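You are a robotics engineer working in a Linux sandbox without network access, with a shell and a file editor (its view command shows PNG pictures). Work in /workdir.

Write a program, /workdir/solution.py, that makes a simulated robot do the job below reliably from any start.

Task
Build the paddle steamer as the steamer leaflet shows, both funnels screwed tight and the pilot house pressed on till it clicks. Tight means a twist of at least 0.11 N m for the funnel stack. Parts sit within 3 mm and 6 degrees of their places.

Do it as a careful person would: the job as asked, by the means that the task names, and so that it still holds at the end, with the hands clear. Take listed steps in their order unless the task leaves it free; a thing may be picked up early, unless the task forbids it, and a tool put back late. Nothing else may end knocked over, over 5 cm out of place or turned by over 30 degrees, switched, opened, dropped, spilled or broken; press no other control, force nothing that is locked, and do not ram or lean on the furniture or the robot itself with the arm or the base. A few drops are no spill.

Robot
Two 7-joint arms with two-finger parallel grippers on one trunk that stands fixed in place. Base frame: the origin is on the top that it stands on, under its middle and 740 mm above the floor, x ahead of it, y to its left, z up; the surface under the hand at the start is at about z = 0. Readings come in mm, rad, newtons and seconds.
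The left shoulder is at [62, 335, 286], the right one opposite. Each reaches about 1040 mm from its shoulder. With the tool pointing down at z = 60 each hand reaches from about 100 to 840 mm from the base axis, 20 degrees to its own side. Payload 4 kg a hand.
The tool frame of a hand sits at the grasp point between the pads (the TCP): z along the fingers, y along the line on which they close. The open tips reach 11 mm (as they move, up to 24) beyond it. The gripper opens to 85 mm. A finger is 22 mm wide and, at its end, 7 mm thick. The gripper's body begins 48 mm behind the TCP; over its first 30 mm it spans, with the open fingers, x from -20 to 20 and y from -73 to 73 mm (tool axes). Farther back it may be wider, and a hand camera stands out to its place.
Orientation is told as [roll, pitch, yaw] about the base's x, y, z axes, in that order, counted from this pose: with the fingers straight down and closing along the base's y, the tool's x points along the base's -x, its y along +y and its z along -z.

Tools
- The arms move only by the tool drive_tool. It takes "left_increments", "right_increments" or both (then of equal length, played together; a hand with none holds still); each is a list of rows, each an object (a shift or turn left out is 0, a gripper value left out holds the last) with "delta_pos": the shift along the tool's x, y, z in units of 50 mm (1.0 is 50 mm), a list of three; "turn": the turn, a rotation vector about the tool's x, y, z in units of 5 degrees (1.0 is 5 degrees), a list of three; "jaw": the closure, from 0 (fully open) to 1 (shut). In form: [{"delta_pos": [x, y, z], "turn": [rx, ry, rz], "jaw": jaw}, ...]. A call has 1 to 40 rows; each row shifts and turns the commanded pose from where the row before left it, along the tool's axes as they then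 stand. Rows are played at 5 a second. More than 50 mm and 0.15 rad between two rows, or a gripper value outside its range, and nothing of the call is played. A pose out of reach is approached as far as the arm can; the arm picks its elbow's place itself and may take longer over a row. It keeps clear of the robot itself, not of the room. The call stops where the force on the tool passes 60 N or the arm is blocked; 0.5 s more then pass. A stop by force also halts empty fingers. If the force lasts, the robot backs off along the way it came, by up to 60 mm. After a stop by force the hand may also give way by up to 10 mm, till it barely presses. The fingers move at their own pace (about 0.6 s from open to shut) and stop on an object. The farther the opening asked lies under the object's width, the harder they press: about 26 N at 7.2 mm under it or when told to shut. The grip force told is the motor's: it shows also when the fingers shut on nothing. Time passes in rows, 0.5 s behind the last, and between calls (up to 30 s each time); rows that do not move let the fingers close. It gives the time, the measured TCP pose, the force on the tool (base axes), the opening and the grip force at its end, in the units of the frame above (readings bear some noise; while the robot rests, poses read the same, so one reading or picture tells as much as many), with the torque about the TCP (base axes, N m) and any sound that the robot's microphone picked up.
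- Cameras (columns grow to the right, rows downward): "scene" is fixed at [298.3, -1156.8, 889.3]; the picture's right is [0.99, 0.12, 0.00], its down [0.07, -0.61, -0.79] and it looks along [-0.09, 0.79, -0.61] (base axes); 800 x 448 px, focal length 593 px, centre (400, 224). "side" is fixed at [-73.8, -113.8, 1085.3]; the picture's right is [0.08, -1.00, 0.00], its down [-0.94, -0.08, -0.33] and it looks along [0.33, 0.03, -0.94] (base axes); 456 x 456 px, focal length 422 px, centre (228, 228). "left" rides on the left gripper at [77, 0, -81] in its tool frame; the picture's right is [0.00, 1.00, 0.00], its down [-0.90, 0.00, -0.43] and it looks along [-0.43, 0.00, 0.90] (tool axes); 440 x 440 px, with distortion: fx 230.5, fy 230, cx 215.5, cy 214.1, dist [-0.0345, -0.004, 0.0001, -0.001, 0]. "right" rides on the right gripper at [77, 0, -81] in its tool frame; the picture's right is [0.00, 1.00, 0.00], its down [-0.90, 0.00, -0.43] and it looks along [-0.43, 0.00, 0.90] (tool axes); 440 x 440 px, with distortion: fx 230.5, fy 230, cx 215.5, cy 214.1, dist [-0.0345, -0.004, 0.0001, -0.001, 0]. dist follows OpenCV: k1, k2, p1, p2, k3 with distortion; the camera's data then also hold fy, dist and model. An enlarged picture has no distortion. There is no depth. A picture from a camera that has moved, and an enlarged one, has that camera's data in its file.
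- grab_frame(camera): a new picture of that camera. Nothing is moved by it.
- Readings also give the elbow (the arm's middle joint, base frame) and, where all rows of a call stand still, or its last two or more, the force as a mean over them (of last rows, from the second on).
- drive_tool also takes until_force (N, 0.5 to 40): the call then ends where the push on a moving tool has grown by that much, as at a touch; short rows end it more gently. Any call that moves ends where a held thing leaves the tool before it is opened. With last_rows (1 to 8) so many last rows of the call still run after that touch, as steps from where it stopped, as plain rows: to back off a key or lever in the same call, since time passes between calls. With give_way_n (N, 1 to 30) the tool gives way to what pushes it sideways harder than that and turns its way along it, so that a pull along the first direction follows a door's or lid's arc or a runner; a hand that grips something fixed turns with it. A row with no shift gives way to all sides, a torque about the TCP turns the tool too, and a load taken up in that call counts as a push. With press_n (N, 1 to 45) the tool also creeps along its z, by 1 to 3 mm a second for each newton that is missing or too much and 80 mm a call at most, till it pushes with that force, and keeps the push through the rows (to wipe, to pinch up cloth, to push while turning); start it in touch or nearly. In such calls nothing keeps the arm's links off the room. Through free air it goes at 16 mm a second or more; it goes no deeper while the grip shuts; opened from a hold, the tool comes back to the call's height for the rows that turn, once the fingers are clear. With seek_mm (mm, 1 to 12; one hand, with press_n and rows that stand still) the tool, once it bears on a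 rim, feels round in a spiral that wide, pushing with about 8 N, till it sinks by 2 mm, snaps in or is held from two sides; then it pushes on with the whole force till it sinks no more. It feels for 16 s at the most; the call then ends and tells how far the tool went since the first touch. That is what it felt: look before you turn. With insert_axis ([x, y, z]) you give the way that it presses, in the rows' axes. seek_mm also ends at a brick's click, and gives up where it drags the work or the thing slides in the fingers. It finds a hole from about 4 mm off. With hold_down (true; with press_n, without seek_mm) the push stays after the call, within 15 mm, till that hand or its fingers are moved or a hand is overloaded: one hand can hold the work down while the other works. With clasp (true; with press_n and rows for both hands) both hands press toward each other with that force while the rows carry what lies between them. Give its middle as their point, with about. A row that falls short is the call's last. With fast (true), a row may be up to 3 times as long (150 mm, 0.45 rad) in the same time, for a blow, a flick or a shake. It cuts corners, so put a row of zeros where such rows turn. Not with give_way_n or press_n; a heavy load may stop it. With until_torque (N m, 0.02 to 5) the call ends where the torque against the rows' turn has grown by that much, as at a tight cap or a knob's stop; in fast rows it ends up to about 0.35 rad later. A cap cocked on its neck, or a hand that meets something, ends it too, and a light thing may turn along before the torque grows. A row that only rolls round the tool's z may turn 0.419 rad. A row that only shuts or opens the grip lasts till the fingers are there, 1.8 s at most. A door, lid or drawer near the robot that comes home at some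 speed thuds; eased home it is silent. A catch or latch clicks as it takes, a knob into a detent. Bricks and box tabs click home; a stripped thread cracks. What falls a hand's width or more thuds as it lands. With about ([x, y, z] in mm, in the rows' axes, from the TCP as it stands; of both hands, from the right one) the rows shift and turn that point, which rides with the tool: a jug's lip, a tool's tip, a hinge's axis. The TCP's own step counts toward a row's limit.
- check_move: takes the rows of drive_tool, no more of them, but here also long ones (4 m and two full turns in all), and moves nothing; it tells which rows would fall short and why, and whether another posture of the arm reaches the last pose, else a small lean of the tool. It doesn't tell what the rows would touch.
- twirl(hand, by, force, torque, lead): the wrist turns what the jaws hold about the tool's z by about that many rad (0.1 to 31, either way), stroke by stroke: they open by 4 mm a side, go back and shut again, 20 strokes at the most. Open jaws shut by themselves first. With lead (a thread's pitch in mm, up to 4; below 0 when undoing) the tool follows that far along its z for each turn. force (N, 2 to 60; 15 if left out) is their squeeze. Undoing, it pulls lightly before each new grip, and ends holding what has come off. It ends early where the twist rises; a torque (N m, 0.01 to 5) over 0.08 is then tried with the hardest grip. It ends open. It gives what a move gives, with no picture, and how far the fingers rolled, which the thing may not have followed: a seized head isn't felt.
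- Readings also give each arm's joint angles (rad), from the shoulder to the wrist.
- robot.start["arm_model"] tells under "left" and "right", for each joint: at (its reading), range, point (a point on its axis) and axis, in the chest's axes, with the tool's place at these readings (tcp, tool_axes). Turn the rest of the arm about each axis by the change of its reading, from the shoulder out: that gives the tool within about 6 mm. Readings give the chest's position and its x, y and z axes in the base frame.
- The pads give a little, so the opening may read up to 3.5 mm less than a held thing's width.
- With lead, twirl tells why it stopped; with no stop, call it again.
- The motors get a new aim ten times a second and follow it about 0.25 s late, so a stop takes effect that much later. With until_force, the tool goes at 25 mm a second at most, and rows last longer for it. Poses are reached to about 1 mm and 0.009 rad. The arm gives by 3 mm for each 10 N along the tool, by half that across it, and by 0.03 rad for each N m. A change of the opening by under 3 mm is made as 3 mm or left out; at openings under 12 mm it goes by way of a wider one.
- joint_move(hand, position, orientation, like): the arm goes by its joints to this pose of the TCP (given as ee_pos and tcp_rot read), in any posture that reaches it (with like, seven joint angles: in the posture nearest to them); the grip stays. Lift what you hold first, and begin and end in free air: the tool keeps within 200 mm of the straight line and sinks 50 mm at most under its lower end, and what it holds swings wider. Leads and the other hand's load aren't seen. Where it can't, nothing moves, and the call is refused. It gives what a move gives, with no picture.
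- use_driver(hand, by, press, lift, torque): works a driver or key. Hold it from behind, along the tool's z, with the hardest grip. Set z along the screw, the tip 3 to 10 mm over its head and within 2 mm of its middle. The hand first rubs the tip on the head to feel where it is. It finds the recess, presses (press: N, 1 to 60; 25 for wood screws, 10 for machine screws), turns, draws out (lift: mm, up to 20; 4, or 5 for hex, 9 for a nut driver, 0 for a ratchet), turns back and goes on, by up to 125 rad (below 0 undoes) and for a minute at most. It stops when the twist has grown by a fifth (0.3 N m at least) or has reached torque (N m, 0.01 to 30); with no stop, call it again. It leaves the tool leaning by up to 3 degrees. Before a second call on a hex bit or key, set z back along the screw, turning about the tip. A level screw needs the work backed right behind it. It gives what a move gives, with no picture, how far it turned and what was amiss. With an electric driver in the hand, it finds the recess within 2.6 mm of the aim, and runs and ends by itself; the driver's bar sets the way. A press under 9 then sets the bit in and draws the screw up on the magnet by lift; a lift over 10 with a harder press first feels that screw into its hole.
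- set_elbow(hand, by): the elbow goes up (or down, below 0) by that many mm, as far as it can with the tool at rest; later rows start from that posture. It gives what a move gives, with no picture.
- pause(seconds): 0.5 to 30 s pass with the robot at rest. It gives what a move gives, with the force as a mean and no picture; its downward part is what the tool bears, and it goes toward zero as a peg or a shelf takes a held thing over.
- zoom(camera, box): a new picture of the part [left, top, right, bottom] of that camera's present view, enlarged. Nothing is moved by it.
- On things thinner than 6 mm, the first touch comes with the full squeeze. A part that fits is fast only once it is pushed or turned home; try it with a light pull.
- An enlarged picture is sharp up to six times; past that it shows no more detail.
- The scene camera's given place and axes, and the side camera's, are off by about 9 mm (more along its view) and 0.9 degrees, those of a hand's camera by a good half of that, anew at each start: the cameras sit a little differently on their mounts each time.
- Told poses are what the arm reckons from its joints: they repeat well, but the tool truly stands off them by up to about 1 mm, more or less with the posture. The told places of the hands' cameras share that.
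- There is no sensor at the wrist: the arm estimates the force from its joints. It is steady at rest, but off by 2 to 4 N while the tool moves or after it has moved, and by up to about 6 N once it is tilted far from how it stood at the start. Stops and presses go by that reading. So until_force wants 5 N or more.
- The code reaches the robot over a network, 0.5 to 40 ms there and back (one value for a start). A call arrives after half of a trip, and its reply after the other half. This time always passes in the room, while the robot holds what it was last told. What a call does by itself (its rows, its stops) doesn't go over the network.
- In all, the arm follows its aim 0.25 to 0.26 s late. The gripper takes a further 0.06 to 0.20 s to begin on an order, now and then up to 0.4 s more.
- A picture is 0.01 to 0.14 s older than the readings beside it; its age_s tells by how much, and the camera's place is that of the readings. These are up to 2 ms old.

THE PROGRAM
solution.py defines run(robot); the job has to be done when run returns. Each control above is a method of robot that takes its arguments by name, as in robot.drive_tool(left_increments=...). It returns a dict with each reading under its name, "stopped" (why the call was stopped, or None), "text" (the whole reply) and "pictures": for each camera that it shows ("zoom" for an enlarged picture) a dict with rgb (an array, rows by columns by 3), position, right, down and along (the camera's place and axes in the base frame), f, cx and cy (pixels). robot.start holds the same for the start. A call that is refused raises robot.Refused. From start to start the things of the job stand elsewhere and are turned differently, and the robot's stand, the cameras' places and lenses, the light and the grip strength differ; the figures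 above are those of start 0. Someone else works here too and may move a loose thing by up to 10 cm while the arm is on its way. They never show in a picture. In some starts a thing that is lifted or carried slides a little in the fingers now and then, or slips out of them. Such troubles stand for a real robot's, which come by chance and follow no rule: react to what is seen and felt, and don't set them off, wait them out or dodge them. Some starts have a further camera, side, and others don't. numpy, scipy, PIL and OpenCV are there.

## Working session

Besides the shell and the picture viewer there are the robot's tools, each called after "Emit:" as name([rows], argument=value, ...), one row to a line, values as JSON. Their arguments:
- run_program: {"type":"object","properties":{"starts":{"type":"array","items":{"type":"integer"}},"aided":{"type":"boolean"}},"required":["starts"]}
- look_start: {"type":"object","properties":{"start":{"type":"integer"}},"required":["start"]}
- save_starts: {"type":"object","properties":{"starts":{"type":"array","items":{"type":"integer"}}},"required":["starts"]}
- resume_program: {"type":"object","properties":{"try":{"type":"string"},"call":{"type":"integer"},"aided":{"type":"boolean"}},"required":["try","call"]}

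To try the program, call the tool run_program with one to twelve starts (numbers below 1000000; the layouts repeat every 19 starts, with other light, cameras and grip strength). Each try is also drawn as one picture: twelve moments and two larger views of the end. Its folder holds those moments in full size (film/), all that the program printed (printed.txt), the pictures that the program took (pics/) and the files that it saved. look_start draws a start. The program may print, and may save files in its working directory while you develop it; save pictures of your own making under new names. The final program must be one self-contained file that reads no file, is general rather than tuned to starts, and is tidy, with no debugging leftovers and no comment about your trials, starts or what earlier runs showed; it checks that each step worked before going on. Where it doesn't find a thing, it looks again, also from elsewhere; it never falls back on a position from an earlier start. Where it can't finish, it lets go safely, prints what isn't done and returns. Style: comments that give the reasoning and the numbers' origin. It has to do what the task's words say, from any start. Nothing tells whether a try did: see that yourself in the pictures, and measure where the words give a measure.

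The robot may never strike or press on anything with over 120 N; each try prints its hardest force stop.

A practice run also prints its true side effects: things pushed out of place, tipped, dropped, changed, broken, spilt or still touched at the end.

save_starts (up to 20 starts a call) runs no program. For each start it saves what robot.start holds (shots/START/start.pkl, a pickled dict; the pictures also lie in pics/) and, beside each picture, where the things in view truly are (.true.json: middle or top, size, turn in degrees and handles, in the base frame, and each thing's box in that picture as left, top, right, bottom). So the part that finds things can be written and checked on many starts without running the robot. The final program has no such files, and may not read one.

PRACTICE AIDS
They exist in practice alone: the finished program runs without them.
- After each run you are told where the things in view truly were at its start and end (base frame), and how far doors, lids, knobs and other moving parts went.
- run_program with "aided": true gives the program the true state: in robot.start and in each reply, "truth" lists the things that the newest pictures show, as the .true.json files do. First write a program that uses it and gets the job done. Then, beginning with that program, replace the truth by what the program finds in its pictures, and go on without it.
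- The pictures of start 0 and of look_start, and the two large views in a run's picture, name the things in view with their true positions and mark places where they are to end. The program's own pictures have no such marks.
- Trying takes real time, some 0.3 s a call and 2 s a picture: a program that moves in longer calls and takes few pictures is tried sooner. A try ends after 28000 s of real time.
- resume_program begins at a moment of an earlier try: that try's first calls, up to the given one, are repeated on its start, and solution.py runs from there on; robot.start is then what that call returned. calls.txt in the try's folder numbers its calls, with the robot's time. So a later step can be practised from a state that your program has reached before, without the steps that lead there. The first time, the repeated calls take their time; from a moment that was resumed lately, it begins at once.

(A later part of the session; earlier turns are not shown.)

```bash
cd /workdir && cat src/e_arm.py
```

```text
# ----------------------------------------------------------------------------------------------
# The robot: kinematics, the room that it takes up, and its moves.
# ----------------------------------------------------------------------------------------------

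TOOL_DOWN = np.diag([-1.0, 1.0, -1.0])  # the tool's axes at roll = pitch = yaw = 0
CAMERA_MOUNT = pose([77, 0, -81], np.c_[Y, unit(np.array([-0.9, 0, -0.43])), unit(np.array([-0.43, 0, 0.9]))])
FULL_OPEN = 85.0
SWIVELS = rad([0, -20, 20, -42, 42, -68, 68])  # the elbow's places to choose from; 0 is straight up
ELBOW_UP = np.array([0, 0.3, 0, 1.5, 0, 1.0, 0])
PARKED = np.array([0, -0.5, 0, 1.1, 0, 1.5, 0])  # folded up above its own foot, out of the other's way
LIMIT_MARGIN = 0.09  # rad kept from every joint's end


class Trouble(Exception):
    """A step did not go as planned; the caller looks again and tries anew."""


class NoWay(Trouble):
    """A move can't be made, and nothing has moved."""


class Moved(Trouble):
    """The hull has been found somewhere else."""


def tip_reach(gap):
    """How far the finger tips stand beyond the TCP: they swing on 57 mm links, from 11 mm (open) to 24."""
    return 24 - 57.15 + np.sqrt(57.15 ** 2 - (np.asarray(gap) / 2 - 5.3) ** 2)


def finger_balls(gap):
    """Rows (x, y, z, radius) in the tool frame. A pad is 22 x 37 mm and 7 thick at its end, 13 farther up."""
    tip, rows = tip_reach(gap), []
    for side in (-1, 1):
        for x in (-11, 0, 11):
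            rows += [(x, side * (gap / 2 + y), tip, 0) for y in (0, 7)]
            rows += [(x, side * (gap / 2 + y), tip - z, 0) for y in (0, 13) for z in (7, 17, 27, 36)]
        rows += [(x, side * (gap / 2 + 3.5), tip - 3.5, 3.5) for x in (-5.5, 5.5)]
        rows += [(x, side * (gap / 2 + 6.5), tip - z, 6.5) for x in (-4.5, 4.5) for z in (12, 22, 32)]
        knuckle, elbow = np.array([side * (gap / 2 + 16), tip - 49]), np.array([side * (48 + gap / 8), -62 - gap / 8])
        rows += [(x, *(knuckle + (elbow - knuckle) * t), 14) for x in (-5, 5) for t in (0, 0.5, 1)]
    return np.array(rows, float)


# Palm, gripper body and wrist, plug box, camera with its bracket, and the wrist's housing.
BODY_BALLS = np.array([(x, y, -54.5, 6.5) for x in (-13.5, 0, 13.5) for y in (-13, 0, 13)]
                      + [(0, y, -73, 20) for y in (-20, 0, 20)] + [(0, 0, z, 40) for z in (-112, -140, -175, -210, -250)]
                      + [(-40, 0, -88, 22), (-40, 0, -104, 22), (81, 0, -95, 24), (50, 0, -110, 15),
                         (58, 22, -165, 32), (58, -22, -165, 32)], float)
LINK_RADII = np.array([52, 52, 52, 60, 70, 55, 48, 45, 48, 58.0])  # five balls on each of upper arm and forearm


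def hand_balls(gap):
    return np.vstack([finger_balls(gap), BODY_BALLS])


def hand_screen(gap):
    """The hand as its own camera sees it, a little enlarged."""
    tip = tip_reach(gap)
    screen = block([-23, -42, -100], [23, 42, -46])
    for side in (-1, 1):
        for x, inner, outer, z0, z1 in ((12, -0.5, 14.5, -38, 0.7), (20, -4, 32, -62, -36), (20, -30, 34, -90, -56)):
            ys = sorted([side * (gap / 2 + inner), side * (gap / 2 + outer)])
            screen += block([-x, ys[0], tip + z0], [x, ys[1], tip + z1])
    return screen


class Arm:
    """One arm: its model from robot.start, its latest readings and its camera's calibration."""

    def __init__(self, start, name):
        self.name = name
        model = start["arm_model"][name]
        points = np.vstack([model["point"], model["tcp"]])
        axes, tool = unit(np.array(model["axis"])), np.array(model["tool_axes"]).T
        for i in reversed(range(7)):  # turn the model back to all joints at zero: the arm stands straight up
            back = rot(axes[i], -model["at"][i])
            points[i + 1:] = (points[i + 1:] - points[i]) @ back.T + points[i]
            axes[i + 1:], tool = axes[i + 1:] @ back.T, back @ tool
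        self.points, self.axes, self.tool_axes = points + start["chest position"], np.round(axes), np.round(tool)
        self.low, self.high = np.array(model["range"]).T
        self.shoulder = np.array([*self.points[0, :2], self.points[1, 2]])
        self.side = np.sign(self.shoulder[1])
        self.foot = rod(self.shoulder * [1, 1, 0], self.shoulder, 50)
        self.column = self.foot + rod(self.shoulder - 70 * Z, self.shoulder + 50 * Z, 72)
        self.camera_error, self.balance = np.zeros(6), np.ones(3)
        self.held = self.grip = self.width = None  # the thing in the hand, its pose in the tool frame, its width there
        lens = start["pictures"][name]
        self.focal, self.centre, self.picture_size = lens["f"], np.array([lens["cx"], lens["cy"]]), len(lens["rgb"])
        self.read(start)

    def read(self, reply):
        if self.name + "_ee_pos" in reply:
            turn = Rotation.from_euler("xyz", reply[self.name + "_tcp_rot"]).as_matrix()
            self.tool = pose(reply[self.name + "_ee_pos"], turn @ TOOL_DOWN)
            self.joints = np.array(reply[self.name + "_joint angles"], float)
            self.gap = float(np.clip(reply[self.name + "_finger_gap"], 0, FULL_OPEN))
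            self.force = np.array(reply[self.name + "_force"], float)
            self.moment = np.array(reply[self.name + "_moment"], float)

    def forward(self, q):
        """A point on each joint, the joints' axes and the tool's pose."""
        turn, points, axes = np.eye(3), [np.broadcast_to(self.points[0], q.shape[:-1] + (3,))], []
        for i in range(7):
            turn = turn @ rot(self.axes[i], q[..., i])
            axes.append(turn @ self.axes[i])
            points.append(points[-1] + turn @ (self.points[i + 1] - self.points[i]))
        return np.stack(points[:7], -2), np.stack(axes, -2), pose(points[7], turn @ self.tool_axes)

    def solve(self, tool, swivel):
        """Joint angles in closed form, leaving out the links' few mm of side offset. NaN: out of reach."""
        upper, fore, hand = np.diff(self.points[[1, 3, 5, 7], 2])
        line = tool[..., :3, 3] - hand * tool[..., :3, 2] - self.shoulder
        length, line = norm(line), unit(line)
        bend = np.arccos(np.clip((length ** 2 - upper ** 2 - fore ** 2) / (2 * upper * fore), -1, 1))
        lift = np.arctan2(fore * np.sin(bend), upper + fore * np.cos(bend))[..., None]
        aside = unit(np.cross(Z, line))
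        out = np.cos(swivel)[..., None] * np.cross(line, aside) + np.sin(swivel)[..., None] * aside
        z, y = line * np.cos(lift) + out * np.sin(lift), np.cross(out, line)
        shoulder = np.stack([np.cross(y, z), y, z], -1)
        wrist = np.swapaxes(shoulder @ rot(Y, bend), -1, -2) @ tool[..., :3, :3] @ self.tool_axes.T
        signs = self.axes.sum(1)

        def angles(m, joints):  # z-y-z angles; of the two solutions the one whose first joint is turned less
            t = np.stack([np.arctan2(m[..., 1, 2], m[..., 0, 2]), np.arccos(np.clip(m[..., 2, 2], -1, 1)),
                          np.arctan2(m[..., 2, 1], -m[..., 2, 0])], -1)
            flip = np.abs(t[..., :1]) > np.where(t[..., 1:2] > 0.6, 2.4, np.pi / 2)
            return np.where(flip, wrap(t * [1, -1, 1] + [np.pi, 0, np.pi]), t) * signs[joints]

        bend = np.where(bend > 0.25, bend, np.nan) + 0 * swivel
        return np.concatenate([angles(shoulder, slice(0, 3)), bend[..., None], angles(wrist, slice(4, 7))], -1)

    def follow(self, q, tool, steps=5):
        """The posture near q that puts the tool at a pose (damped least squares)."""
        for _ in range(steps):
            points, axes, now = self.forward(q)
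            rows = np.concatenate([np.cross(axes, now[..., None, :3, 3] - points) / 300, axes], -1)
            error = difference(tool, now) / [300, 300, 300, 1, 1, 1]
            normal = np.swapaxes(rows, -1, -2) @ rows + 1e-4 * np.eye(6)
            q = q + np.clip((rows @ np.linalg.solve(normal, error[..., None]))[..., 0], -0.4, 0.4)
        return q

    def slack(self, q):
        return np.minimum(q - self.low, self.high - q).min(-1)

    def link_balls(self, points):
        t = np.linspace(0.2, 1, 5)[:, None]
        return np.concatenate([points[..., [a], :] * (1 - t) + points[..., [b], :] * t for a, b in ((1, 3), (3, 5))], -2)

    def links(self, q):
        p = self.forward(q)[0]
        return self.column + rod(p[1], p[3] + 60 * unit(p[3] - p[1]), 72) + rod(p[3], p[5] + 55 * unit(p[5] - p[3]), 62)

    def body(self, q):
        """The whole arm, as an obstacle for the other one."""
        p, _, tool = self.forward(q)
        return (self.links(q) + rod(p[5], tool[:3, 3] - 130 * tool[:3, 2], 52)
                + (block([-58, -55, -200], [102, 55, -72]) + block([-22, -75, -90], [22, 75, 24])).at(tool))

    @property
    def balls(self):
        """The hand with what it holds."""
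        load = apply(self.grip, self.held.kind.shape.corners[::5]) if self.held else np.zeros((0, 3))
        return np.vstack([hand_balls(self.gap), np.c_[load, np.zeros(len(load))]])

    def hand_clearance(self, tool, balls, solids):
        return (solids + self.column).clearance(apply(tool, balls[:, :3]), balls[:, 3]).min(-1)

    def link_clearance(self, q, solids):
        """Clearance of upper arm and forearm from the solids, and of the hand from its own upper arm."""
        points, _, tool = self.forward(q)
        links = self.link_balls(points)
        own = norm(apply(tool, BODY_BALLS[:, :3])[..., None, :] - links[..., None, :5, :])
        own = (own - BODY_BALLS[:, 3:] - LINK_RADII[:5]).min((-1, -2))
        return np.minimum(solids.clearance(links, LINK_RADII).min(-1), own)

    def postures(self, strokes, solids, start=None):
        """For each stroke (tool poses along a short straight move) the best posture at its first pose, and
        a cost that counts joint travel, swivel and nearness to limits; infinite where there is none."""
        start = self.joints if start is None else start
        q = self.solve(strokes[:, None], SWIVELS[:, None])
        with np.errstate(invalid="ignore"):
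            slack = self.slack(q).min(-1)
            good = (slack > LIMIT_MARGIN) & (np.abs(q - q[:, :, :1]).max((-1, -2)) < 1.0)
        cost = np.full(good.shape, np.inf)
        if good.any():
            room = self.link_clearance(q[good], solids).min(-1)
            travel = np.abs(q[:, :, 0] - np.reshape(start, (-1, 1, 7)))[good].max(-1)
            straight_wrist = np.maximum(0.35 - np.abs(q[good][..., 5]).min(-1), 0)
            cost[good] = np.where(room > 15, 0.25 * travel + 0.3 * np.abs(SWIVELS * good)[good] + 3 * straight_wrist
                                  + 3 * np.maximum(0.3 - slack[good], 0) + (40 - np.minimum(room, 40)) / 50, np.inf)
        best, rows = cost.argmin(1), np.arange(len(strokes))
        return q[rows, best, 0], cost[rows, best]

    def route(self, goal, solids):
        """Postures to pass, with straight lines in joint space between them, or None."""
        balls = self.balls

        def clearance(q):
            return np.minimum(self.link_clearance(q, solids), self.hand_clearance(self.forward(q)[2], balls, solids))

        ends = np.array([self.joints, goal])
        end_room, known = clearance(ends), {}

        def free(a, b):
            if (a.tobytes(), b.tobytes()) not in known:
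                q = np.linspace(a, b, int(np.abs(a - b).max() / 0.035) + 3)
                # Ask for 25 mm, but less close to an end that has less itself.
                wanted = np.minimum(25, (end_room - 2 + 40 * np.abs(q[:, None] - ends).max(-1)).min(-1))
                known[a.tobytes(), b.tobytes()] = bool((clearance(q) > wanted).all())
            return known[a.tobytes(), b.tobytes()]

        def stops(q):
            tool = self.forward(q)[2]
            back = [shifted(tool, way) for way in (60 * Z, 150 * Z, -90 * tool[:3, 2], [-80, 0, 200])]
            heading = np.arctan2(*(tool[:3, 3] - self.shoulder)[1::-1]) * self.axes[0, 2]
            found = [*self.follow(np.tile(q, (4, 1)), np.array(back), 8), np.r_[heading, -0.2, 0, 1.75, 0, 1.3, q[6]],
                     np.r_[PARKED[:6], q[6]]]
            return [[]] + [[stop] for stop in found if self.slack(stop) > LIMIT_MARGIN]

        routes = [[self.joints, *a, *b, goal] for a in stops(self.joints) for b in stops(goal)]
        for route in sorted(routes, key=lambda r: (np.abs(np.diff(r, axis=0)).max(1) + 0.3).sum()):
            if all(free(a, b) for a, b in zip(route, route[1:])):
                return route[1:]
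        return None


class Robot:
    """The robot's controls, with poses in the base frame."""

    def __init__(self, robot):
        self.robot = robot
        self.arms = [Arm(robot.start, name) for name in ("left", "right")]

    def other(self, arm):
        return self.arms[arm is self.arms[0]]

    def call(self, control, **arguments):
        try:
            reply = getattr(self.robot, control)(**arguments)
        except self.robot.Refused as refusal:
            raise NoWay(f"{control} was refused: {refusal}") from None
        for arm in self.arms:
            arm.read(reply)
        return reply

    def swing_to(self, arm, goal):
        """Along a straight line in joint space. Long lines go in parts, so that joint_move, which keeps
        the tool near a straight line in space, has no cause to take another way."""
        while True:
            q = np.linspace(arm.joints, goal, 21)
            path = arm.forward(q)[2][:, :3, 3]
            last = 20
            while last > 2 and (norm(path[:last + 1] - np.linspace(path[0], path[last], last + 1)).max() > 110
                                or path[:last + 1, 2].min() < min(path[0, 2], path[last, 2]) - 30):
                last -= 2
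            tool = arm.forward(q[last])[2]
            angles = Rotation.from_matrix(tool[:3, :3] @ TOOL_DOWN).as_euler("xyz")
            reply = self.call("joint_move", hand=arm.name, position=tool[:3, 3].tolist(), orientation=angles.tolist(),
                              like=q[last].tolist())
            if reply["stopped"] or norm(arm.tool[:3, 3] - tool[:3, 3]) > 6:
                raise Trouble(f"the {arm.name} arm was stopped on its way: {reply['stopped']}")
            if last == 20:
                return

    def drive(self, arm, *tools, step=20.0, gap=None, **options):
        """Straight through the given tool poses, by step mm a row."""
        rows, now = [], arm.tool
        for tool in tools:
            change, start = difference(tool, now), now
            count = int(max(norm(change[:3]) / step, norm(change[3:]) / 0.1)) + 1
            for k in range(1, count + 1):
                following = nudged(start, change * k / count)
                move = inverse(now) @ following
                rows.append({"delta_pos": (move[:3, 3] / 50).tolist(),
                             "turn": (Rotation.from_matrix(move[:3, :3]).as_rotvec(degrees=True) / 5).tolist()})
                now = following
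        if gap is not None:
            rows[0]["jaw"] = float(np.clip(1 - gap / FULL_OPEN, 0, 1))
        for first in range(0, len(rows), 40):
            reply = self.call("drive_tool", **{arm.name + "_increments": rows[first:first + 40]}, **options)
            if reply["stopped"]:
                break
        return reply

    def jaws(self, arm, gap):
        jaw = float(np.clip(1 - gap / FULL_OPEN, 0, 1))
        return self.call("drive_tool", **{arm.name + "_increments": [{"jaw": jaw}]})
```

```bash
cd /workdir && cat src/f_world.py src/g_plan.py
```

```text
# ----------------------------------------------------------------------------------------------
# The world: the room round the table, and where the things on it lie.
# ----------------------------------------------------------------------------------------------

FAR = 3000
# The trunk between the arms: its foot, the plate on that, and the pole that leans back from it.
TRUNK = (block([-47, -47, 0], [47, 47, 85], True) + block([-115, -31, 78], [76, 31, 114])
         + rod(80 * Z, np.array([-200, 0, 800.0]), 38))


def room_solids(left, right, back, leaflets=()):
    """The table, a wall on the left and at the back, the saw table on the right (200 mm high with its
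    boxes, more at its mitre gauge) and leaflets that lean back by 27 degrees."""
    solids = (TRUNK + block([-FAR, -FAR, -FAR], [FAR, FAR, 0]) + block([-FAR, left, 0], [FAR, FAR, FAR])
              + block([back, -FAR, 0], [FAR, FAR, FAR]) + block([-FAR, -FAR, 0], [FAR, right, 200])
              + block([-FAR, -FAR, 0], [120, right - 30, 250]))
    for foot, half in leaflets:
        solids += block([0, -half, 0], [200, half, 300]).at(foot @ pose(axes=rot(Y, rad(27))))
    return solids


# Till the room has been seen: keep high above the table, and within what any stand of the robot leaves free.
UNSEEN_ROOM = room_solids(545, -440, 660, [(pose([440, 0, 0]), FAR)])


def measure_room(views):
    """The room, from a plan of the table top that is put together from the views."""
    cell = 2.0
    xs, ys = np.arange(130, 580, cell), np.arange(-800, 900, cell)
    ground = np.stack(np.meshgrid(xs, ys, [0], indexing="ij"), -1)[:, :, 0]
    plan = np.zeros((3, len(xs), len(ys)))
    for view in views:
        pixels, _ = view.project(ground)
        shows, paints = view.shows(pixels), view.paints[view.cells(pixels)]
        plan += np.array([paints[..., TABLE], paints[..., [WHITE, WOOD]].max(-1), np.ones(shows.shape)]) * shows
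    green, paper = plan[:2] / np.maximum(plan[2], 1)
    strips = ys[ndimage.median_filter(green[xs < 430].mean(0), 7) > 0.35]
    if len(strips) * cell < 150:
        raise Trouble("the table's edges were not seen")
    # A leaflet's foot is a line 420 mm long, nearly along y, with paper behind it and none in front.
    step = ndimage.correlate1d(paper, np.r_[-np.ones(3), 0, np.ones(3)] / 3, axis=0)
    step *= np.outer(xs > 380, (ys > strips.min()) & (ys < strips.max()))
    slopes = np.linspace(-0.08, 0.08, 21)
    lines = np.array([ndimage.uniform_filter1d(
        cv2.warpAffine(step, np.array([[1, 0, 0], [-slope, 1, slope * len(ys) / 2]]), step.shape[::-1]),
        int(420 / cell), axis=1, mode="constant") for slope in slopes])
    leaflets = []
    while lines.max() > 0.3:
        k, i, j = np.unravel_index(lines.argmax(), lines.shape)
        foot = [xs[i] + slopes[k] * (j - len(ys) / 2) * cell, ys[j], 0]
        leaflets.append((pose(foot, rot(Z, -slopes[k])), 235))
        lines[:, :, np.abs(ys - ys[j]) < 380] = 0
    back = max([foot[0, 3] + 190 for foot, _ in leaflets], default=600)
    return room_solids(strips.max() - 3, strips.min() - 3, back, leaflets)


class Thing:
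    """A part or a board, and where it was last seen."""

    def __init__(self, kind, T):
        self.kind, self.pose = kind, T
        self.seat = None  # its pose in the hull's frame, once it is built in

    @property
    def middle(self):
        return apply(self.pose, self.kind.shape.middle[None])[0]

    @property
    def corners(self):
        return apply(self.pose, self.kind.shape.corners)

    @property
    def solids(self):
        return self.kind.shape.solids.at(self.pose)


def solids_of(things):
    return sum((thing.solids for thing in things), Solids())


def showing(views, shape, T):
    """The views that have some of the shape in them."""
    return [view for view in views if view.shows(view.project(apply(T, shape.corners[::7]))[0], 6).mean() > 0.12]


def tidied(kind, T):
    """Of the poses that can't be told from T, the one whose z, and then whose x, points up most."""
    if kind.round:
        T = T @ pose(axes=rot(Z, np.arctan2(T[2, 1], T[2, 0]) * (abs(T[2, 2]) < 0.99)))
    same = T @ kind.same
    return same[(same[:, 2, 2] + 0.3 * same[:, 2, 0].round(1)).argmax()]


def rest_of(kind, T):
    """The nearest way of resting: its quarter turns from upright, and T tipped onto it if that is near."""
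    axes, middle = tidied(kind, T)[:3, :3], pose(kind.shape.middle)
    rank, up = max(((rank, axes @ up) for rank, ups in enumerate(kind.rests) for up in ups), key=lambda r: r[1][2])
    turn = swing(up, Z) if degrees_between(up, Z) < 25 else np.eye(3)
    return rank, pose((T @ middle)[:3, 3], turn @ T[:3, :3]) @ inverse(middle)


def support(kind, T, share, views, others):
    """How well a fitted pose is borne out, or 0 if it isn't. A true pose has 0.55 to 0.95 of its edges, and
    its main paint and any red show in their places."""
    seen, matched = paint_seen(kind.shape, T, views, others)
    plain = (seen > 0.04 * seen.sum()) & np.isin(np.arange(len(seen)), [kind.colour, RED])
    if seen.sum() < 0.02 * kind.shape.areas.sum() or (matched < 0.25 * seen)[plain].any():
        return 0.0
    merit = share + 0.5 * matched.sum() / seen.sum()
    return merit if merit > 0.75 else 0.0


def settle(kind, starts, views, others, room, span):
    """Fits a thing at rest from each of the starting poses; gives the pose that is best borne out, or None."""
    best, found = 0.0, None
    for start in starts:
        near, level = showing(views, kind.shape, start), rest_of(kind, start)[1]
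        if not near:
            continue
        if kind in (HULL, TRAY):  # these lie flat on the table
            prior, ground = belief(shifted(level, -level[2, 3] * Z), [20, 20, 0.8], [0.002, 0.002, 0.5]), None
        else:
            prior, ground = belief(level, 10, [0.03, 0.03, 0.3]), room + others
        T, share = fit(kind.shape, start, near, span, others, prior, ground)
        # From above, a block looks much the same either way up; it is far more often upright.
        merit = support(kind, T, share, near, others) * (1 + 0.04 * T[2, 2] * (kind in (SALOON, BERTH)))
        if merit > best:
            best, found = merit, T
    return found


def find(kind, views, known, room, rng):
    """Looks through the views for a thing of this kind that is none of the known ones; gives its pose."""
    shape, others = kind.shape, solids_of(known)

    def judge(poses):
        # Nothing reaches into the table or a wall, and few things lie higher than a board's rails.
        floor = (poses[:, 2, :3] @ shape.corners[::5].T).min(1) + poses[:, 2, 3]
        odd = np.maximum(-floor - 1, 0) / 10 + np.clip(floor - 17, 0, 10) / 100
        odd += 10 * (room.clearance(apply(poses, shape.middle[None])[:, 0]) < 1)
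        return paint_match(shape, poses, views, masks) - odd * shape.areas.sum() / 4

    # First only against the table; then also against the foot of the leaflets, whose print can mislead.
    for level in (3.0, 45.0):
        masks = [view.unexplained(known, kind, room, level) for view in views]
        poses = guesses(kind, views, masks, rng)
        if len(poses):
            starts = [tidied(kind, T @ turn) for T in climb(shape, poses, judge, rng)[:3] for turn in kind.alike]
            T = settle(kind, starts, views, others, room, 2 + shape.radius / 20)
            if T is not None:
                return tidied(kind, T)
    return None


# Large things are looked for first, so that their colours can't pass for a small one's.
KIT = [HULL, SALOON, DECK, BERTH, ROOF, WHEEL, TRAY, TRAY, HOUSE, FUNNEL, FUNNEL, BARREL, BARREL, FLAGSTAFF]

# ----------------------------------------------------------------------------------------------
# Planning: how to hold a part so that the hand has room both where it lies and where it goes.
# The hand comes down on a part, and puts it down, along a vertical stroke.
# ----------------------------------------------------------------------------------------------

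Plan = collections.namedtuple("Plan", "cost arm tool width goal")
MARGINS = (8.0, 5.5, 3.5, 2.0)  # how far each open pad may stand off the part
LEAST_ROOM = 1.2  # round the fingers: about what a pose is reached to
HEADROOM = 28.0  # over the tallest thing, for all moves across the table


@functools.cache
def grips(kind):
    """Every way to hold a kind: tool poses in the part's frame, the widths held, and costs for holds
    that cover little of the part or lie far from its middle."""
    found = []
    for pinch in kind.pinches:
        tip, balls = tip_reach(pinch.width), hand_balls(pinch.width)
        tools = pose(pinch.aims[:, None, None], pinch.tools[:, None]) @ pose(np.outer([-1.5, 1, 3.5, 6, 9] - tip, Z))
        tools = tools.reshape(-1, 4, 4)
        places = apply(inverse(tools), pinch.places)
        inside = np.minimum(11 - np.abs(places[..., 0]), 18.5 - np.abs(places[..., 2] - (tip - 18.5)))
        touch = np.clip(inside / 4, 0, 1)  # a place near the pad's rim is soon lost
        cover = touch.sum(1) / touch.sum(1).max()
        lever = norm(touch @ pinch.places / (touch.sum(1)[:, None] + 1e-9) - kind.shape.middle * Z)
        keep = cover >= pinch.least
        keep[keep] = kind.shape.solids.clearance(apply(tools[keep], balls[:, :3]), balls[:, 3], 1).min(1) > -0.6
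        found.append((tools[keep], np.full(keep.sum(), pinch.width), 0.35 / cover[keep] + lever[keep] / 25))
    return [np.concatenate(column) for column in zip(*found)]


def tilt(tools):
    return degrees_between(tools[..., :3, 2], -Z)


def risen(tools, balls, top):
    """The tool poses lifted till all the balls have headroom over a height."""
    lowest = (apply(tools, balls[:, :3])[..., 2] - balls[:, 3]).min(-1)
    return shifted(tools, np.maximum(top + HEADROOM - lowest, 0)[..., None] * Z)


def room_round(tools, gap, solids):
    """The hand's least clearance on its way down to these poses. All but the fingers wants 3 mm more."""
    balls = hand_balls(gap)
    points = apply(tools, balls[:, :3])[..., None, :, :] + np.outer([0, 14, 35], Z)[:, None]
    return solids.clearance(points, balls[:, 3] + 3 * (balls[:, 3] > 6.5), 6).min((-1, -2))


def opening(tools, width, solids):
    """For each tool pose the best gap for the open jaws, and a cost for being cramped."""
    shut = room_round(tools, width, solids)
    costs = np.full((len(MARGINS), len(tools)), np.inf)
    for cost, margin in zip(costs, MARGINS):
        todo = (shut > LEAST_ROOM) & (costs.min(0) > 2 / margin)
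        room = np.minimum(shut[todo], room_round(tools[todo], min(width + 2 * margin, FULL_OPEN), solids))
        cost[todo] = np.where(room > LEAST_ROOM, 2 / margin + 2 / np.maximum(room, 1) - 0.33, np.inf)
    return np.minimum(width + 2 * np.array(MARGINS)[costs.argmin(0)], FULL_OPEN), costs.min(0)


def stroke_costs(arm, tools, widths, solids, top, start=None):
    """What strokes down to these tool poses cost the arm and the hand; infinite where they can't be made."""
    high = risen(tools, hand_balls(FULL_OPEN), top + 30)
    q, costs = arm.postures(np.stack([high, nudged(tools, difference(high, tools) / 2), tools], 1), solids, start)
    costs[arm.hand_clearance(high, hand_balls(40), solids) < 8] = np.inf
    for width in np.unique(widths):
        rows = (widths == width) & (costs < np.inf)
        costs[rows] += opening(tools[rows], width, solids + arm.column)[1]
    return q, costs


def slant_cost(tools):
    """For a leaning tool, and for a camera that sees the finger tips at a flat angle."""
    sight = tools[..., :3, :3] @ (22 * Z - CAMERA_MOUNT[:3, 3])
    return (tilt(tools) / 35) ** 2 + np.maximum(degrees_between(sight, -Z) - 45, 0) / 60


def best_plan(arm, thing, goals, goal_costs, solids, top, most_tilt, rng):
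    """The cheapest way for this arm to bring a thing to one of the goal poses, or None. The tool may
    lean by most_tilt degrees: the first where it takes the thing, the second where it puts it."""
    tools, widths, costs = grips(thing.kind)
    picks = thing.pose @ tools
    # Pads that don't close level would have to get under the part.
    keep = (tilt(picks) < most_tilt[0]) & (np.abs(picks[:, 2, 1]) < 0.45)
    tools, widths, picks = tools[keep], widths[keep], picks[keep]
    costs = costs[keep] + slant_cost(picks) + 3 * np.abs(picks[:, 2, 1]) + norm(thing.middle - arm.shoulder) / 150
    puts = goals[:, None] @ tools
    put_costs = goal_costs[:, None] + slant_cost(puts) + 3 * np.abs(puts[..., 2, 1])
    put_costs[tilt(puts) > most_tilt[1]] = np.inf
    useful = put_costs.min(0) < np.inf
    q = np.zeros((len(tools), 7))
    q[useful], pick_costs = stroke_costs(arm, picks[useful], widths[useful], solids, top)
    costs[useful] += pick_costs
    totals, best = (put_costs + costs).ravel(), None
    order = np.argsort(totals + rng.uniform(0, 0.3, len(totals)))[:min(np.isfinite(totals).sum(), 12000)]
    for first in range(0, len(order), 500):
        chunk = order[first:first + 500]
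        if best and (best.cost < totals[chunk[0]] + 1 or first >= 3000):
            break
        goal, grip = np.unravel_index(chunk, put_costs.shape)
        cost = totals[chunk] + stroke_costs(arm, puts[goal, grip], widths[grip], solids, top, q[grip])[1]
        k = cost.argmin()
        if cost[k] < (best.cost if best else np.inf):
            best = Plan(cost[k], arm, tools[grip[k]], widths[grip[k]], goals[goal[k]])
    return best


def free_places(thing, rank, things, room, arms):
    """Poses in which a thing would rest on a flat, roomy spot of the table or a board, with their costs."""
    kind, others = thing.kind, [other for other in things if other is not thing]
    ground = room + solids_of(others) + arms[0].column + arms[1].column
    spots = np.array(list(itertools.product(np.arange(140, 460, 20), np.arange(-560, 680, 20), (0, 9))), float)
    patch = np.concatenate([ANY_TURN[:, 0] * share * (kind.shape.radius + 4) for share in (0.1, 0.4, 0.7, 1)])
    spots = spots[(ground.clearance(spots[:, None] + patch + 3 * Z, reach=3).min(1) > 2)
                  & (ground.clearance(spots[:, None] + patch - Z, reach=3).max(1) < 0)]
    space = ground.clearance(spots + 100 * Z, reach=100) + solids_of(
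        other for other in others if other.kind is not TRAY).clearance(spots, kind.shape.radius, 80)
    costs = (180 - space) / 40 + norm(spots - thing.middle) / 300
    chosen = []
    while len(chosen) < 6 and costs.min(initial=np.inf) < np.inf:
        chosen.append((spots[costs.argmin()], costs.min()))
        costs[norm(spots - chosen[-1][0]) < 70] = np.inf
    goals = []
    for axes in [turn @ swing(up, Z) for up in kind.rests[rank] for turn in ANY_TURN[::2]]:
        foot = np.r_[(axes @ kind.shape.middle)[:2], (kind.shape.corners @ axes[2]).min()]
        goals += [(pose(spot - foot, axes), cost) for spot, cost in chosen]
    if not goals:
        raise Trouble(f"there is no free place for the {kind.name}")
    return map(np.array, zip(*goals))
```

```bash
cd /workdir && cat src/h_eyes.py src/i_build.py
```

```text
# ----------------------------------------------------------------------------------------------
# Getting about, and keeping track of the things on the table.
# ----------------------------------------------------------------------------------------------

# Directions to look from: straight above, and rings at 70, 55 and 40 degrees over the table.
SIGHTS = np.concatenate([[rot(Y, 0.03) @ Z]] + [ANY_TURN[::2] @ rot(Y, rad(slant)) @ Z for slant in (20, 35, 50)])


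class Scout(Robot):
    """The robot with what it knows of the room and the things in it."""

    def __init__(self, robot):
        super().__init__(robot)
        self.rng = np.random.default_rng(0)
        self.room, self.things, self.hull = UNSEEN_ROOM, [], None

    def standing(self, *but):
        return [thing for thing in self.things if thing not in (*but, *(arm.held for arm in self.arms))]

    @property
    def top(self):
        return max([POST_TOP] + [thing.corners[:, 2].max() for thing in self.standing()])

    def solids(self, arm, *but):
        """All that this arm has to keep off while the other one is parked."""
        return self.room + self.other(arm).body(PARKED) + solids_of(self.standing(*but))

    def airspace(self, arm):
        """Things may be moved at any time, so crossing moves keep over the tallest of them everywhere."""
        other = self.other(arm)
        return self.room + other.body(other.joints) + block([-FAR, -FAR, 0], [FAR, FAR, self.top])

    def rise(self, arm):
        high = risen(arm.tool, arm.balls, self.top)
        if high[2, 3] > arm.tool[2, 3] + 8:
            reply = self.drive(arm, high)
            if reply["stopped"]:
                raise Trouble(f"the {arm.name} hand was stopped on its way up: {reply['stopped']}")

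    def travel(self, arm, q):
        self.rise(arm)
        route = arm.route(q, self.airspace(arm))
        if route is None:
            raise NoWay(f"the {arm.name} arm has no free way")
        for stop in route:
            self.swing_to(arm, stop)

    def park(self, arm):
        if np.abs(arm.joints - PARKED).max() > 0.2:
            self.travel(arm, PARKED)

    def go(self, arm, tools, costs=0.0, postures=None):
        """Goes to the cheapest of these tool poses that can be reached, and tells which it is."""
        self.park(self.other(arm))
        solids = self.airspace(arm)
        if postures is None:
            postures, more = arm.postures(tools[:, None], solids)
            costs = costs + more + np.where(arm.hand_clearance(tools, arm.balls, solids) > 12, 0, np.inf)
        for k in np.argsort(costs)[:min(np.isfinite(costs).sum(), 6)]:
            with contextlib.suppress(NoWay):
                self.travel(arm, arm.follow(postures[k], tools[k]))
                return k
        raise NoWay(f"the {arm.name} arm can't get there")

    def zoom(self, arm, low, side, held_hides=True):
        picture = self.call("zoom", camera=arm.name, box=[*map(float, low), *map(float, np.add(low, side))])
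        other = self.other(arm)
        screen = hand_screen(arm.gap).at(arm.tool) + arm.links(arm.joints) + other.body(other.joints) + TRUNK
        if arm.held and held_hides:
            screen += arm.held.kind.shape.solids.at(arm.tool @ arm.grip)
        return View(arm, picture["pictures"]["zoom"], screen)

    def snap(self, arm, points, border, held_hides=True):
        """Enlarged pictures of the points and a border (mm) round them; a long stretch takes two."""
        p = apply(inverse(arm.tool @ CAMERA_MOUNT), points)
        pixels, size = p[:, :2] / np.maximum(p[:, 2:], 1) * arm.focal + arm.centre, arm.picture_size
        shown = (np.abs(pixels - size / 2) < size / 2).all(1)
        if not shown.any():
            return []
        pixels, pad = pixels[shown], 6 + border * arm.focal / np.median(p[shown, 2])
        along = pixels[:, np.ptp(pixels, axis=0).argmax()]
        near = along < (along.min() + along.max()) / 2
        views = []
        for part in (pixels[near], pixels[~near]) if np.ptp(along) > 150 else (pixels,):
            side = np.clip(np.ptp(part, axis=0).max() + 2 * pad, size / 6, size)
            views.append(self.zoom(arm, np.clip((part.min(0) + part.max(0) - side) / 2, 0, size - side), side, held_hides))
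        return views

    def look(self, arm, middle, direction, distance, wrist=None):
        """Brings the camera to where it sees a place from about that direction. The place comes to lie a
        little above the picture's middle, clear of the fingers."""
        axes = np.array([swing(Z, -sight) for sight in SIGHTS])[:, None] @ ANY_TURN[::2] @ rot(X, -0.2)
        tools = (pose(middle + distance * SIGHTS[:, None], axes) @ inverse(CAMERA_MOUNT)).reshape(-1, 4, 4)
        blocked = (self.room + self.other(arm).body(PARKED) + arm.column).hide(middle + 20 * Z, middle + distance * SIGHTS)
        costs = np.repeat(degrees_between(SIGHTS, direction) / 12 + 10 * blocked, 12) + np.maximum(tilt(tools) - 60, 0) / 20
        if wrist is not None:
            costs += np.nan_to_num(np.abs(arm.solve(tools, np.zeros(len(tools)))[:, 6] - wrist))
        self.go(arm, tools, costs)

    def sweep(self, arm):
        """Pictures of this arm's half of the table. The camera looks back towards the robot, so that the
        fingers hide nothing, from stations that are within the free space of any stand."""
        views = []
        for y in (410, 270, 130) if arm.side > 0 else (-370, -235, -100):
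            self.go(arm, pose([330, y, 370], rot(Z, np.pi) @ rot(Y, rad([0, 8])) @ TOOL_DOWN), np.array([0, 1]))
            views += [self.zoom(arm, (left, 18), 250) for left in (0, 190)]
        return views

    def calibrate(self, arm, views):
        """Finds how the camera sits on its mount, from the hull seen from four sides with the wrist turned."""
        for _ in range(3):
            T = find(HULL, views, [], self.room, self.rng)
            if T is None:
                views = self.sweep(arm) + self.sweep(self.other(arm))
                continue
            taken = []
            for way, wrist in ((Z, 0), (0.6 * Y + Z, -1.5), (Z - 0.6 * X, 0), (Z - 0.6 * Y, 1.5)):
                self.look(arm, T[:3, 3] + 40 * Z, T[:3, :3] @ way, 270, wrist)
                views = [view for x in (-100, 0, 100) for view in self.snap(arm, apply(T, np.array([[x, 0, 40]])), 64)]
                taken += views
            level = rest_of(HULL, T)[1]
            prior = belief(shifted(level, -level[2, 3] * Z), [50, 50, 0.5], [0.002, 0.002, 1])
            if fit(HULL.shape, prior[0], taken, 16, Solids(), prior, calibrate=True)[1] > 0.8:
                return
            arm.camera_error = np.zeros(6)  # the hull was moved meanwhile
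        raise Trouble("the hull was not found")

    def survey(self):
        """Finds the room and all the things in it."""
        for arm in self.arms:  # a hand may start close over a leaflet
            self.drive(arm, shifted(arm.tool, [-30, 0, 60]), step=45)
        views = []
        for arm in self.arms:
            own = self.sweep(arm)
            arm.balance = colour_balance(own)
            views += own
        self.room = measure_room(views)
        for arm in reversed(self.arms):
            self.calibrate(arm, views)
        self.room = measure_room(views)
        missing = [kind for kind in KIT if not self.spot(kind, views)]
        for kind in missing:
            with contextlib.suppress(Trouble):  # it is looked for again when its turn comes
                self.search(kind, np.array([300, 300 if kind in (BARREL, WHEEL, SALOON, DECK) else -300, 0]))
        self.hull = next((thing for thing in self.things if thing.kind is HULL), None)
        if not self.hull:
            raise Trouble("the hull was not found")

    def spot(self, kind, views):
        T = find(kind, views, self.standing(), self.room, self.rng)
        if T is not None:
            self.things.append(Thing(kind, T))
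            return self.things[-1]
        return None

    def search(self, kind, near):
        """Looks for a thing, first where it is thought to be and then farther and farther off."""
        places = np.array(list(itertools.product((130, 390), range(-560, 700, 205), [0])), float)
        for place in [near * [1, 1, 0], *places[np.argsort(norm(places - near))]]:
            arm, views = min(self.arms, key=lambda arm: abs(place[1] - 0.5 * arm.shoulder[1])), []
            if self.room.clearance(place[None] + 30 * Z)[0] < -60:
                continue
            for way in (Z + 0.4 * X, Z - 0.4 * arm.side * Y):
                with contextlib.suppress(NoWay):
                    self.look(arm, place, way, 340)
                    views += self.snap(arm, place[None], 165)
            thing = self.spot(kind, views)
            if thing:
                return thing
        raise Trouble(f"the {kind.name} is nowhere to be seen")

    def track(self, thing, views, span, turns=np.eye(4)[None]):
        """Fits a thing to fresh views, and tells whether it is still about there."""
        T = settle(thing.kind, thing.pose @ turns, views, solids_of(self.standing(thing)), self.room, span)
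        if T is not None:
            self.put(thing, T)
        return T is not None

    def put(self, thing, T):
        """Notes a new pose; all that is built in goes with the hull."""
        thing.pose = T
        for part in self.things:
            if thing is self.hull and part.seat is not None:
                part.pose = T @ part.seat

    def regain(self, thing, arm):
        """Finds a thing that is no longer where it was: in the present view if possible."""
        riders = [part for part in self.things if thing is self.hull and part.seat is not None]
        self.things = [other for other in self.things if other not in (thing, *riders)]
        try:
            self.rise(arm)
            found = self.spot(thing.kind, self.snap(arm, thing.middle[None], 150)) or self.search(thing.kind, thing.middle)
            self.things.remove(found)
        finally:
            self.things += [thing, *riders]
        self.put(thing, found.pose)

# ----------------------------------------------------------------------------------------------
# Building.
# ----------------------------------------------------------------------------------------------

TOUCH = 8.0  # N; the force reading is off by up to 4 N in motion
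TWIST = 0.17  # N m: half as much again as "tight", to cover the error of the torque reading


class Builder(Scout):

    def plan(self, thing, seat):
        """Straight to its seat if that can be done, else to a free spot, standing as upright as it can."""
        def best(goals, costs, most_tilt):
            plans = [best_plan(arm, thing, goals, costs + (np.abs(arm.joints - PARKED).max() < 0.2),
                               self.solids(arm, thing), self.top, most_tilt, self.rng) for arm in self.arms]
            return min(filter(None, plans), key=lambda plan: plan.cost, default=None)

        kind = thing.kind
        thing.pose, rank = tidied(kind, thing.pose), rest_of(kind, thing.pose)[0]
        if rank == 0:
            plan = best(self.hull.pose @ seat @ kind.same, np.zeros(len(kind.same)), (47, 1 if kind is FUNNEL else 47))
            if plan:
                return plan._replace(goal=None)
        for rank in range(rank + 1):
            plan = best(*free_places(thing, rank, self.standing(), self.room, self.arms), (62, 62))
            if plan:
                return plan
        raise Trouble(f"there is no room to take hold of the {kind.name}")

    def over(self, arm, tools, widths, solids, costs=0.0):
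        """Goes high over the best of these tool poses, in a posture that serves for the stroke down to it."""
        q, more = stroke_costs(arm, tools, np.broadcast_to(widths, len(tools)), solids, self.top)
        return self.go(arm, risen(tools, arm.balls, self.top), costs + more + slant_cost(tools), q)

    def lower(self, arm, tool, gap=None):
        """Down through what should be free air."""
        if self.drive(arm, tool, step=5, gap=gap, until_force=1.5 * TOUCH)["stopped"]:
            raise Trouble(f"the {arm.name} hand met something on its way down")

    def land(self, arm, tool):
        """A move ends up to 1 mm off, so it is corrected."""
        for _ in range(4):
            error = difference(tool, arm.tool)
            if norm(error[:2]) < 0.3 and abs(error[2]) < 0.6 and norm(error[3:]) < 0.005:
                break
            self.drive(arm, tool, step=3)

    def reach(self, thing, plan):
        """Brings the open jaws round a thing, looking at it three times on the way down.
        False: it turned out to lie otherwise, and the plan is void."""
        arm, kind, planned, views = plan.arm, thing.kind, thing.pose, []
        self.over(arm, thing.pose[None] @ plan.tool, plan.width, self.solids(arm, thing))
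        for lift in (thing.corners[:, 2].max() + 12, None, None):
            fresh = self.snap(arm, thing.corners, 6 if views else 15)
            if not (self.track(thing, fresh, 3) if views else self.track(thing, fresh, 6, kind.alike)):
                self.regain(thing, arm)
                return False
            if views:
                self.track(thing, views + fresh, 1)
            views += fresh
            tool = thing.pose @ plan.tool
            gap, cost = opening(tool[None], plan.width, self.solids(arm, thing))
            change = difference(thing.pose, planned)
            if norm(change[:3]) > 20 or norm(change[3:]) > 0.2 or cost[0] == np.inf:
                return False
            if lift:
                self.lower(arm, risen(tool, hand_balls(gap[0]), lift - HEADROOM), gap[0])
            elif norm(difference(tool, arm.tool)[:3]) > 1:
                self.drive(arm, pose([*tool[:2, 3], arm.tool[2, 3]], tool[:3, :3]), gap=gap[0])
                self.lower(arm, tool)
        return True

    def grasp(self, arm, thing, width):
        self.jaws(arm, 0)
        if not -5 < arm.gap - width < 2:  # the pads give by up to 3.5 mm
            self.jaws(arm, width + 12)
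            raise Trouble(f"the jaws did not close well on the {thing.kind.name}")
        arm.held, arm.grip, arm.width = thing, inverse(arm.tool) @ thing.pose, width

    def check_grip(self, arm):
        """Measures how the part sits in the hand; it may have slid."""
        kind, T = arm.held.kind, arm.tool @ arm.grip
        views = self.snap(arm, apply(T, kind.shape.corners), 8, held_hides=False)
        for span in (2, 5, 10):
            prior = belief(T, [5, 1, 5], [0.03, 0.15, 0.05], arm.tool[:3, :3])
            found, share = fit(kind.shape, T, views, span, Solids(), prior)
            if arm.gap > arm.width - 6 and support(kind, found, share, views, Solids()):
                arm.grip = inverse(arm.tool) @ found
                return
        raise Trouble(f"the {kind.name} is not in the hand as it should be")

    def let_go(self, arm):
        thing = arm.held
        gap = opening(arm.tool[None], arm.width, self.solids(arm))[0][0]
        self.put(thing, arm.tool @ arm.grip)
        self.jaws(arm, gap)
        arm.held = None

    def feel_down(self, arm, tool, entry, end=-1.5):
        """Down to end mm over a tool pose, or till a touch; slowly where contact is to be expected, as a
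        stop comes 0.25 s late. Gives the height left."""
        start = arm.tool[2, 3] - tool[2, 3]
        heights = np.r_[np.arange(start - 1, max(entry - 5, end), -1), np.arange(entry - 5, 3, -4), np.arange(min(3, entry - 5), end, -1), end]
        self.drive(arm, *shifted(tool, heights[:, None] * Z), step=5, until_force=TOUCH)
        return arm.tool[2, 3] - tool[2, 3]

    def set_down(self, arm, goal):
        """Stands the held part on a free spot."""
        thing = arm.held
        goals, costs = free_places(thing, rest_of(thing.kind, goal)[0], self.standing(), self.room, self.arms)
        tools = goals @ inverse(arm.grip)
        keep = tilt(tools) < 68
        goal = goals[keep][self.over(arm, tools[keep], arm.width, self.solids(arm), costs[keep])]
        for height in (15, 4):
            self.check_grip(arm)
            tool = goal @ inverse(arm.grip)
            self.lower(arm, shifted(tool, height * Z))
        if self.feel_down(arm, tool, 0, -3) > 3:
            raise Trouble(f"the spot for the {thing.kind.name} was not free")
        self.let_go(arm)

    def find_hull(self, arm, views, span):
        if not self.track(self.hull, views, span):
            self.regain(self.hull, arm)
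            raise Moved

    def fit_on(self, arm, seat):
        """Lines the held part up over its seat and lowers it there. Gives the seat as it is taken."""
        thing, kind = arm.held, arm.held.kind
        seats = seat @ kind.same
        tools = self.hull.pose @ seats @ inverse(arm.grip)
        keep = tilt(tools) < (8 if kind is FUNNEL else 55)
        k = self.over(arm, tools[keep], arm.width, self.solids(arm))
        seat, high, posture = seats[keep][k], arm.tool, arm.joints
        # The part hides its seat from right above, so the hull is first looked at from one side.
        self.go(arm, shifted(high, np.outer([-1, 1], high[:3, 1] * [1, 1, 0]) * (arm.width + 55)))
        views = self.snap(arm, self.hull.corners, 12)
        self.find_hull(arm, views, 6)
        self.travel(arm, posture)
        for last in (False, True):
            self.check_grip(arm)
            guide = apply(self.hull.pose @ seat, kind.shape.corners)
            views += self.snap(arm, self.hull.corners if kind.entry > 20 else guide, 8)
            self.find_hull(arm, views, 2)
            tool = self.hull.pose @ seat @ inverse(arm.grip)
            if not last:
                self.lower(arm, shifted(tool, (kind.entry + 5) * Z))
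        self.land(arm, shifted(tool, (kind.entry + 3) * Z))
        left = self.feel_down(arm, tool, kind.entry, 3 if kind is FUNNEL else -1.5)
        if left > (kind.entry - 1 if kind in (FUNNEL, HOUSE) else 1.5):
            raise Trouble(f"the {kind.name} stuck {left:.1f} mm over its seat")
        return seat

    def tighten(self, arm):
        for _ in range(3):
            reply = self.call("twirl", hand=arm.name, by=31.0, force=15, torque=TWIST, lead=THREAD_PITCH)
            if reply["stopped"]:
                break

    def press(self, arm):
        for force in (15, 25, 35, 45):
            reply = self.call("drive_tool", **{arm.name + "_increments": [{}] * 8}, press_n=force)
            if "click" in reply["text"]:
                break

    def inspect(self, arm, thing, seat):
        """Looks at a part from the side; gives how far it is off its seat, along and about the hull's axes."""
        kind = thing.kind
        side = self.hull.pose[:3, 1] * np.sign(self.hull.pose[:3, 1] @ (arm.shoulder - thing.middle))
        self.look(arm, thing.middle, side + 0.8 * Z, 310)
        views = self.snap(arm, self.hull.corners, 12) + self.snap(arm, thing.corners, 12)
        self.find_hull(arm, views, 4)
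        T = self.hull.pose @ seat
        others = solids_of(self.standing(thing))
        found, share = fit(kind.shape, T, views, 4, others, belief(T, 2, 0.05))
        support(kind, found, share, views, others)
        return difference(inverse(self.hull.pose) @ found, seat)

    def build_in(self, kind, seat):
        for _ in range(8):
            loose = [thing for thing in self.things if thing.kind is kind and thing.seat is None]
            thing = loose[0] if loose else self.search(kind, self.hull.middle)
            plan = self.plan(thing, seat)
            arm = plan.arm
            if not self.reach(thing, plan):
                continue
            self.grasp(arm, thing, plan.width)
            self.drive(arm, shifted(arm.tool, 15 * Z), step=5)
            self.rise(arm)
            self.check_grip(arm)
            if plan.goal is not None:
                self.set_down(arm, plan.goal)
                continue
            taken = self.fit_on(arm, seat)
            if kind is FUNNEL:
                self.tighten(arm)
            if kind is HOUSE:
                self.press(arm)
            self.let_go(arm)
            thing.seat, thing.pose = taken, self.hull.pose @ taken
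            self.inspect(arm, thing, taken)
            return
        raise Trouble(f"the {kind.name} could not be built in")


def run(robot):
    builder = Builder(robot)
    try:
        builder.survey()
        for kind, seat in STEPS:
            builder.build_in(kind, pose(seat))
    except Trouble as trouble:
        print("Not done:", trouble)
    for arm in builder.arms:
        builder.rise(arm)
```

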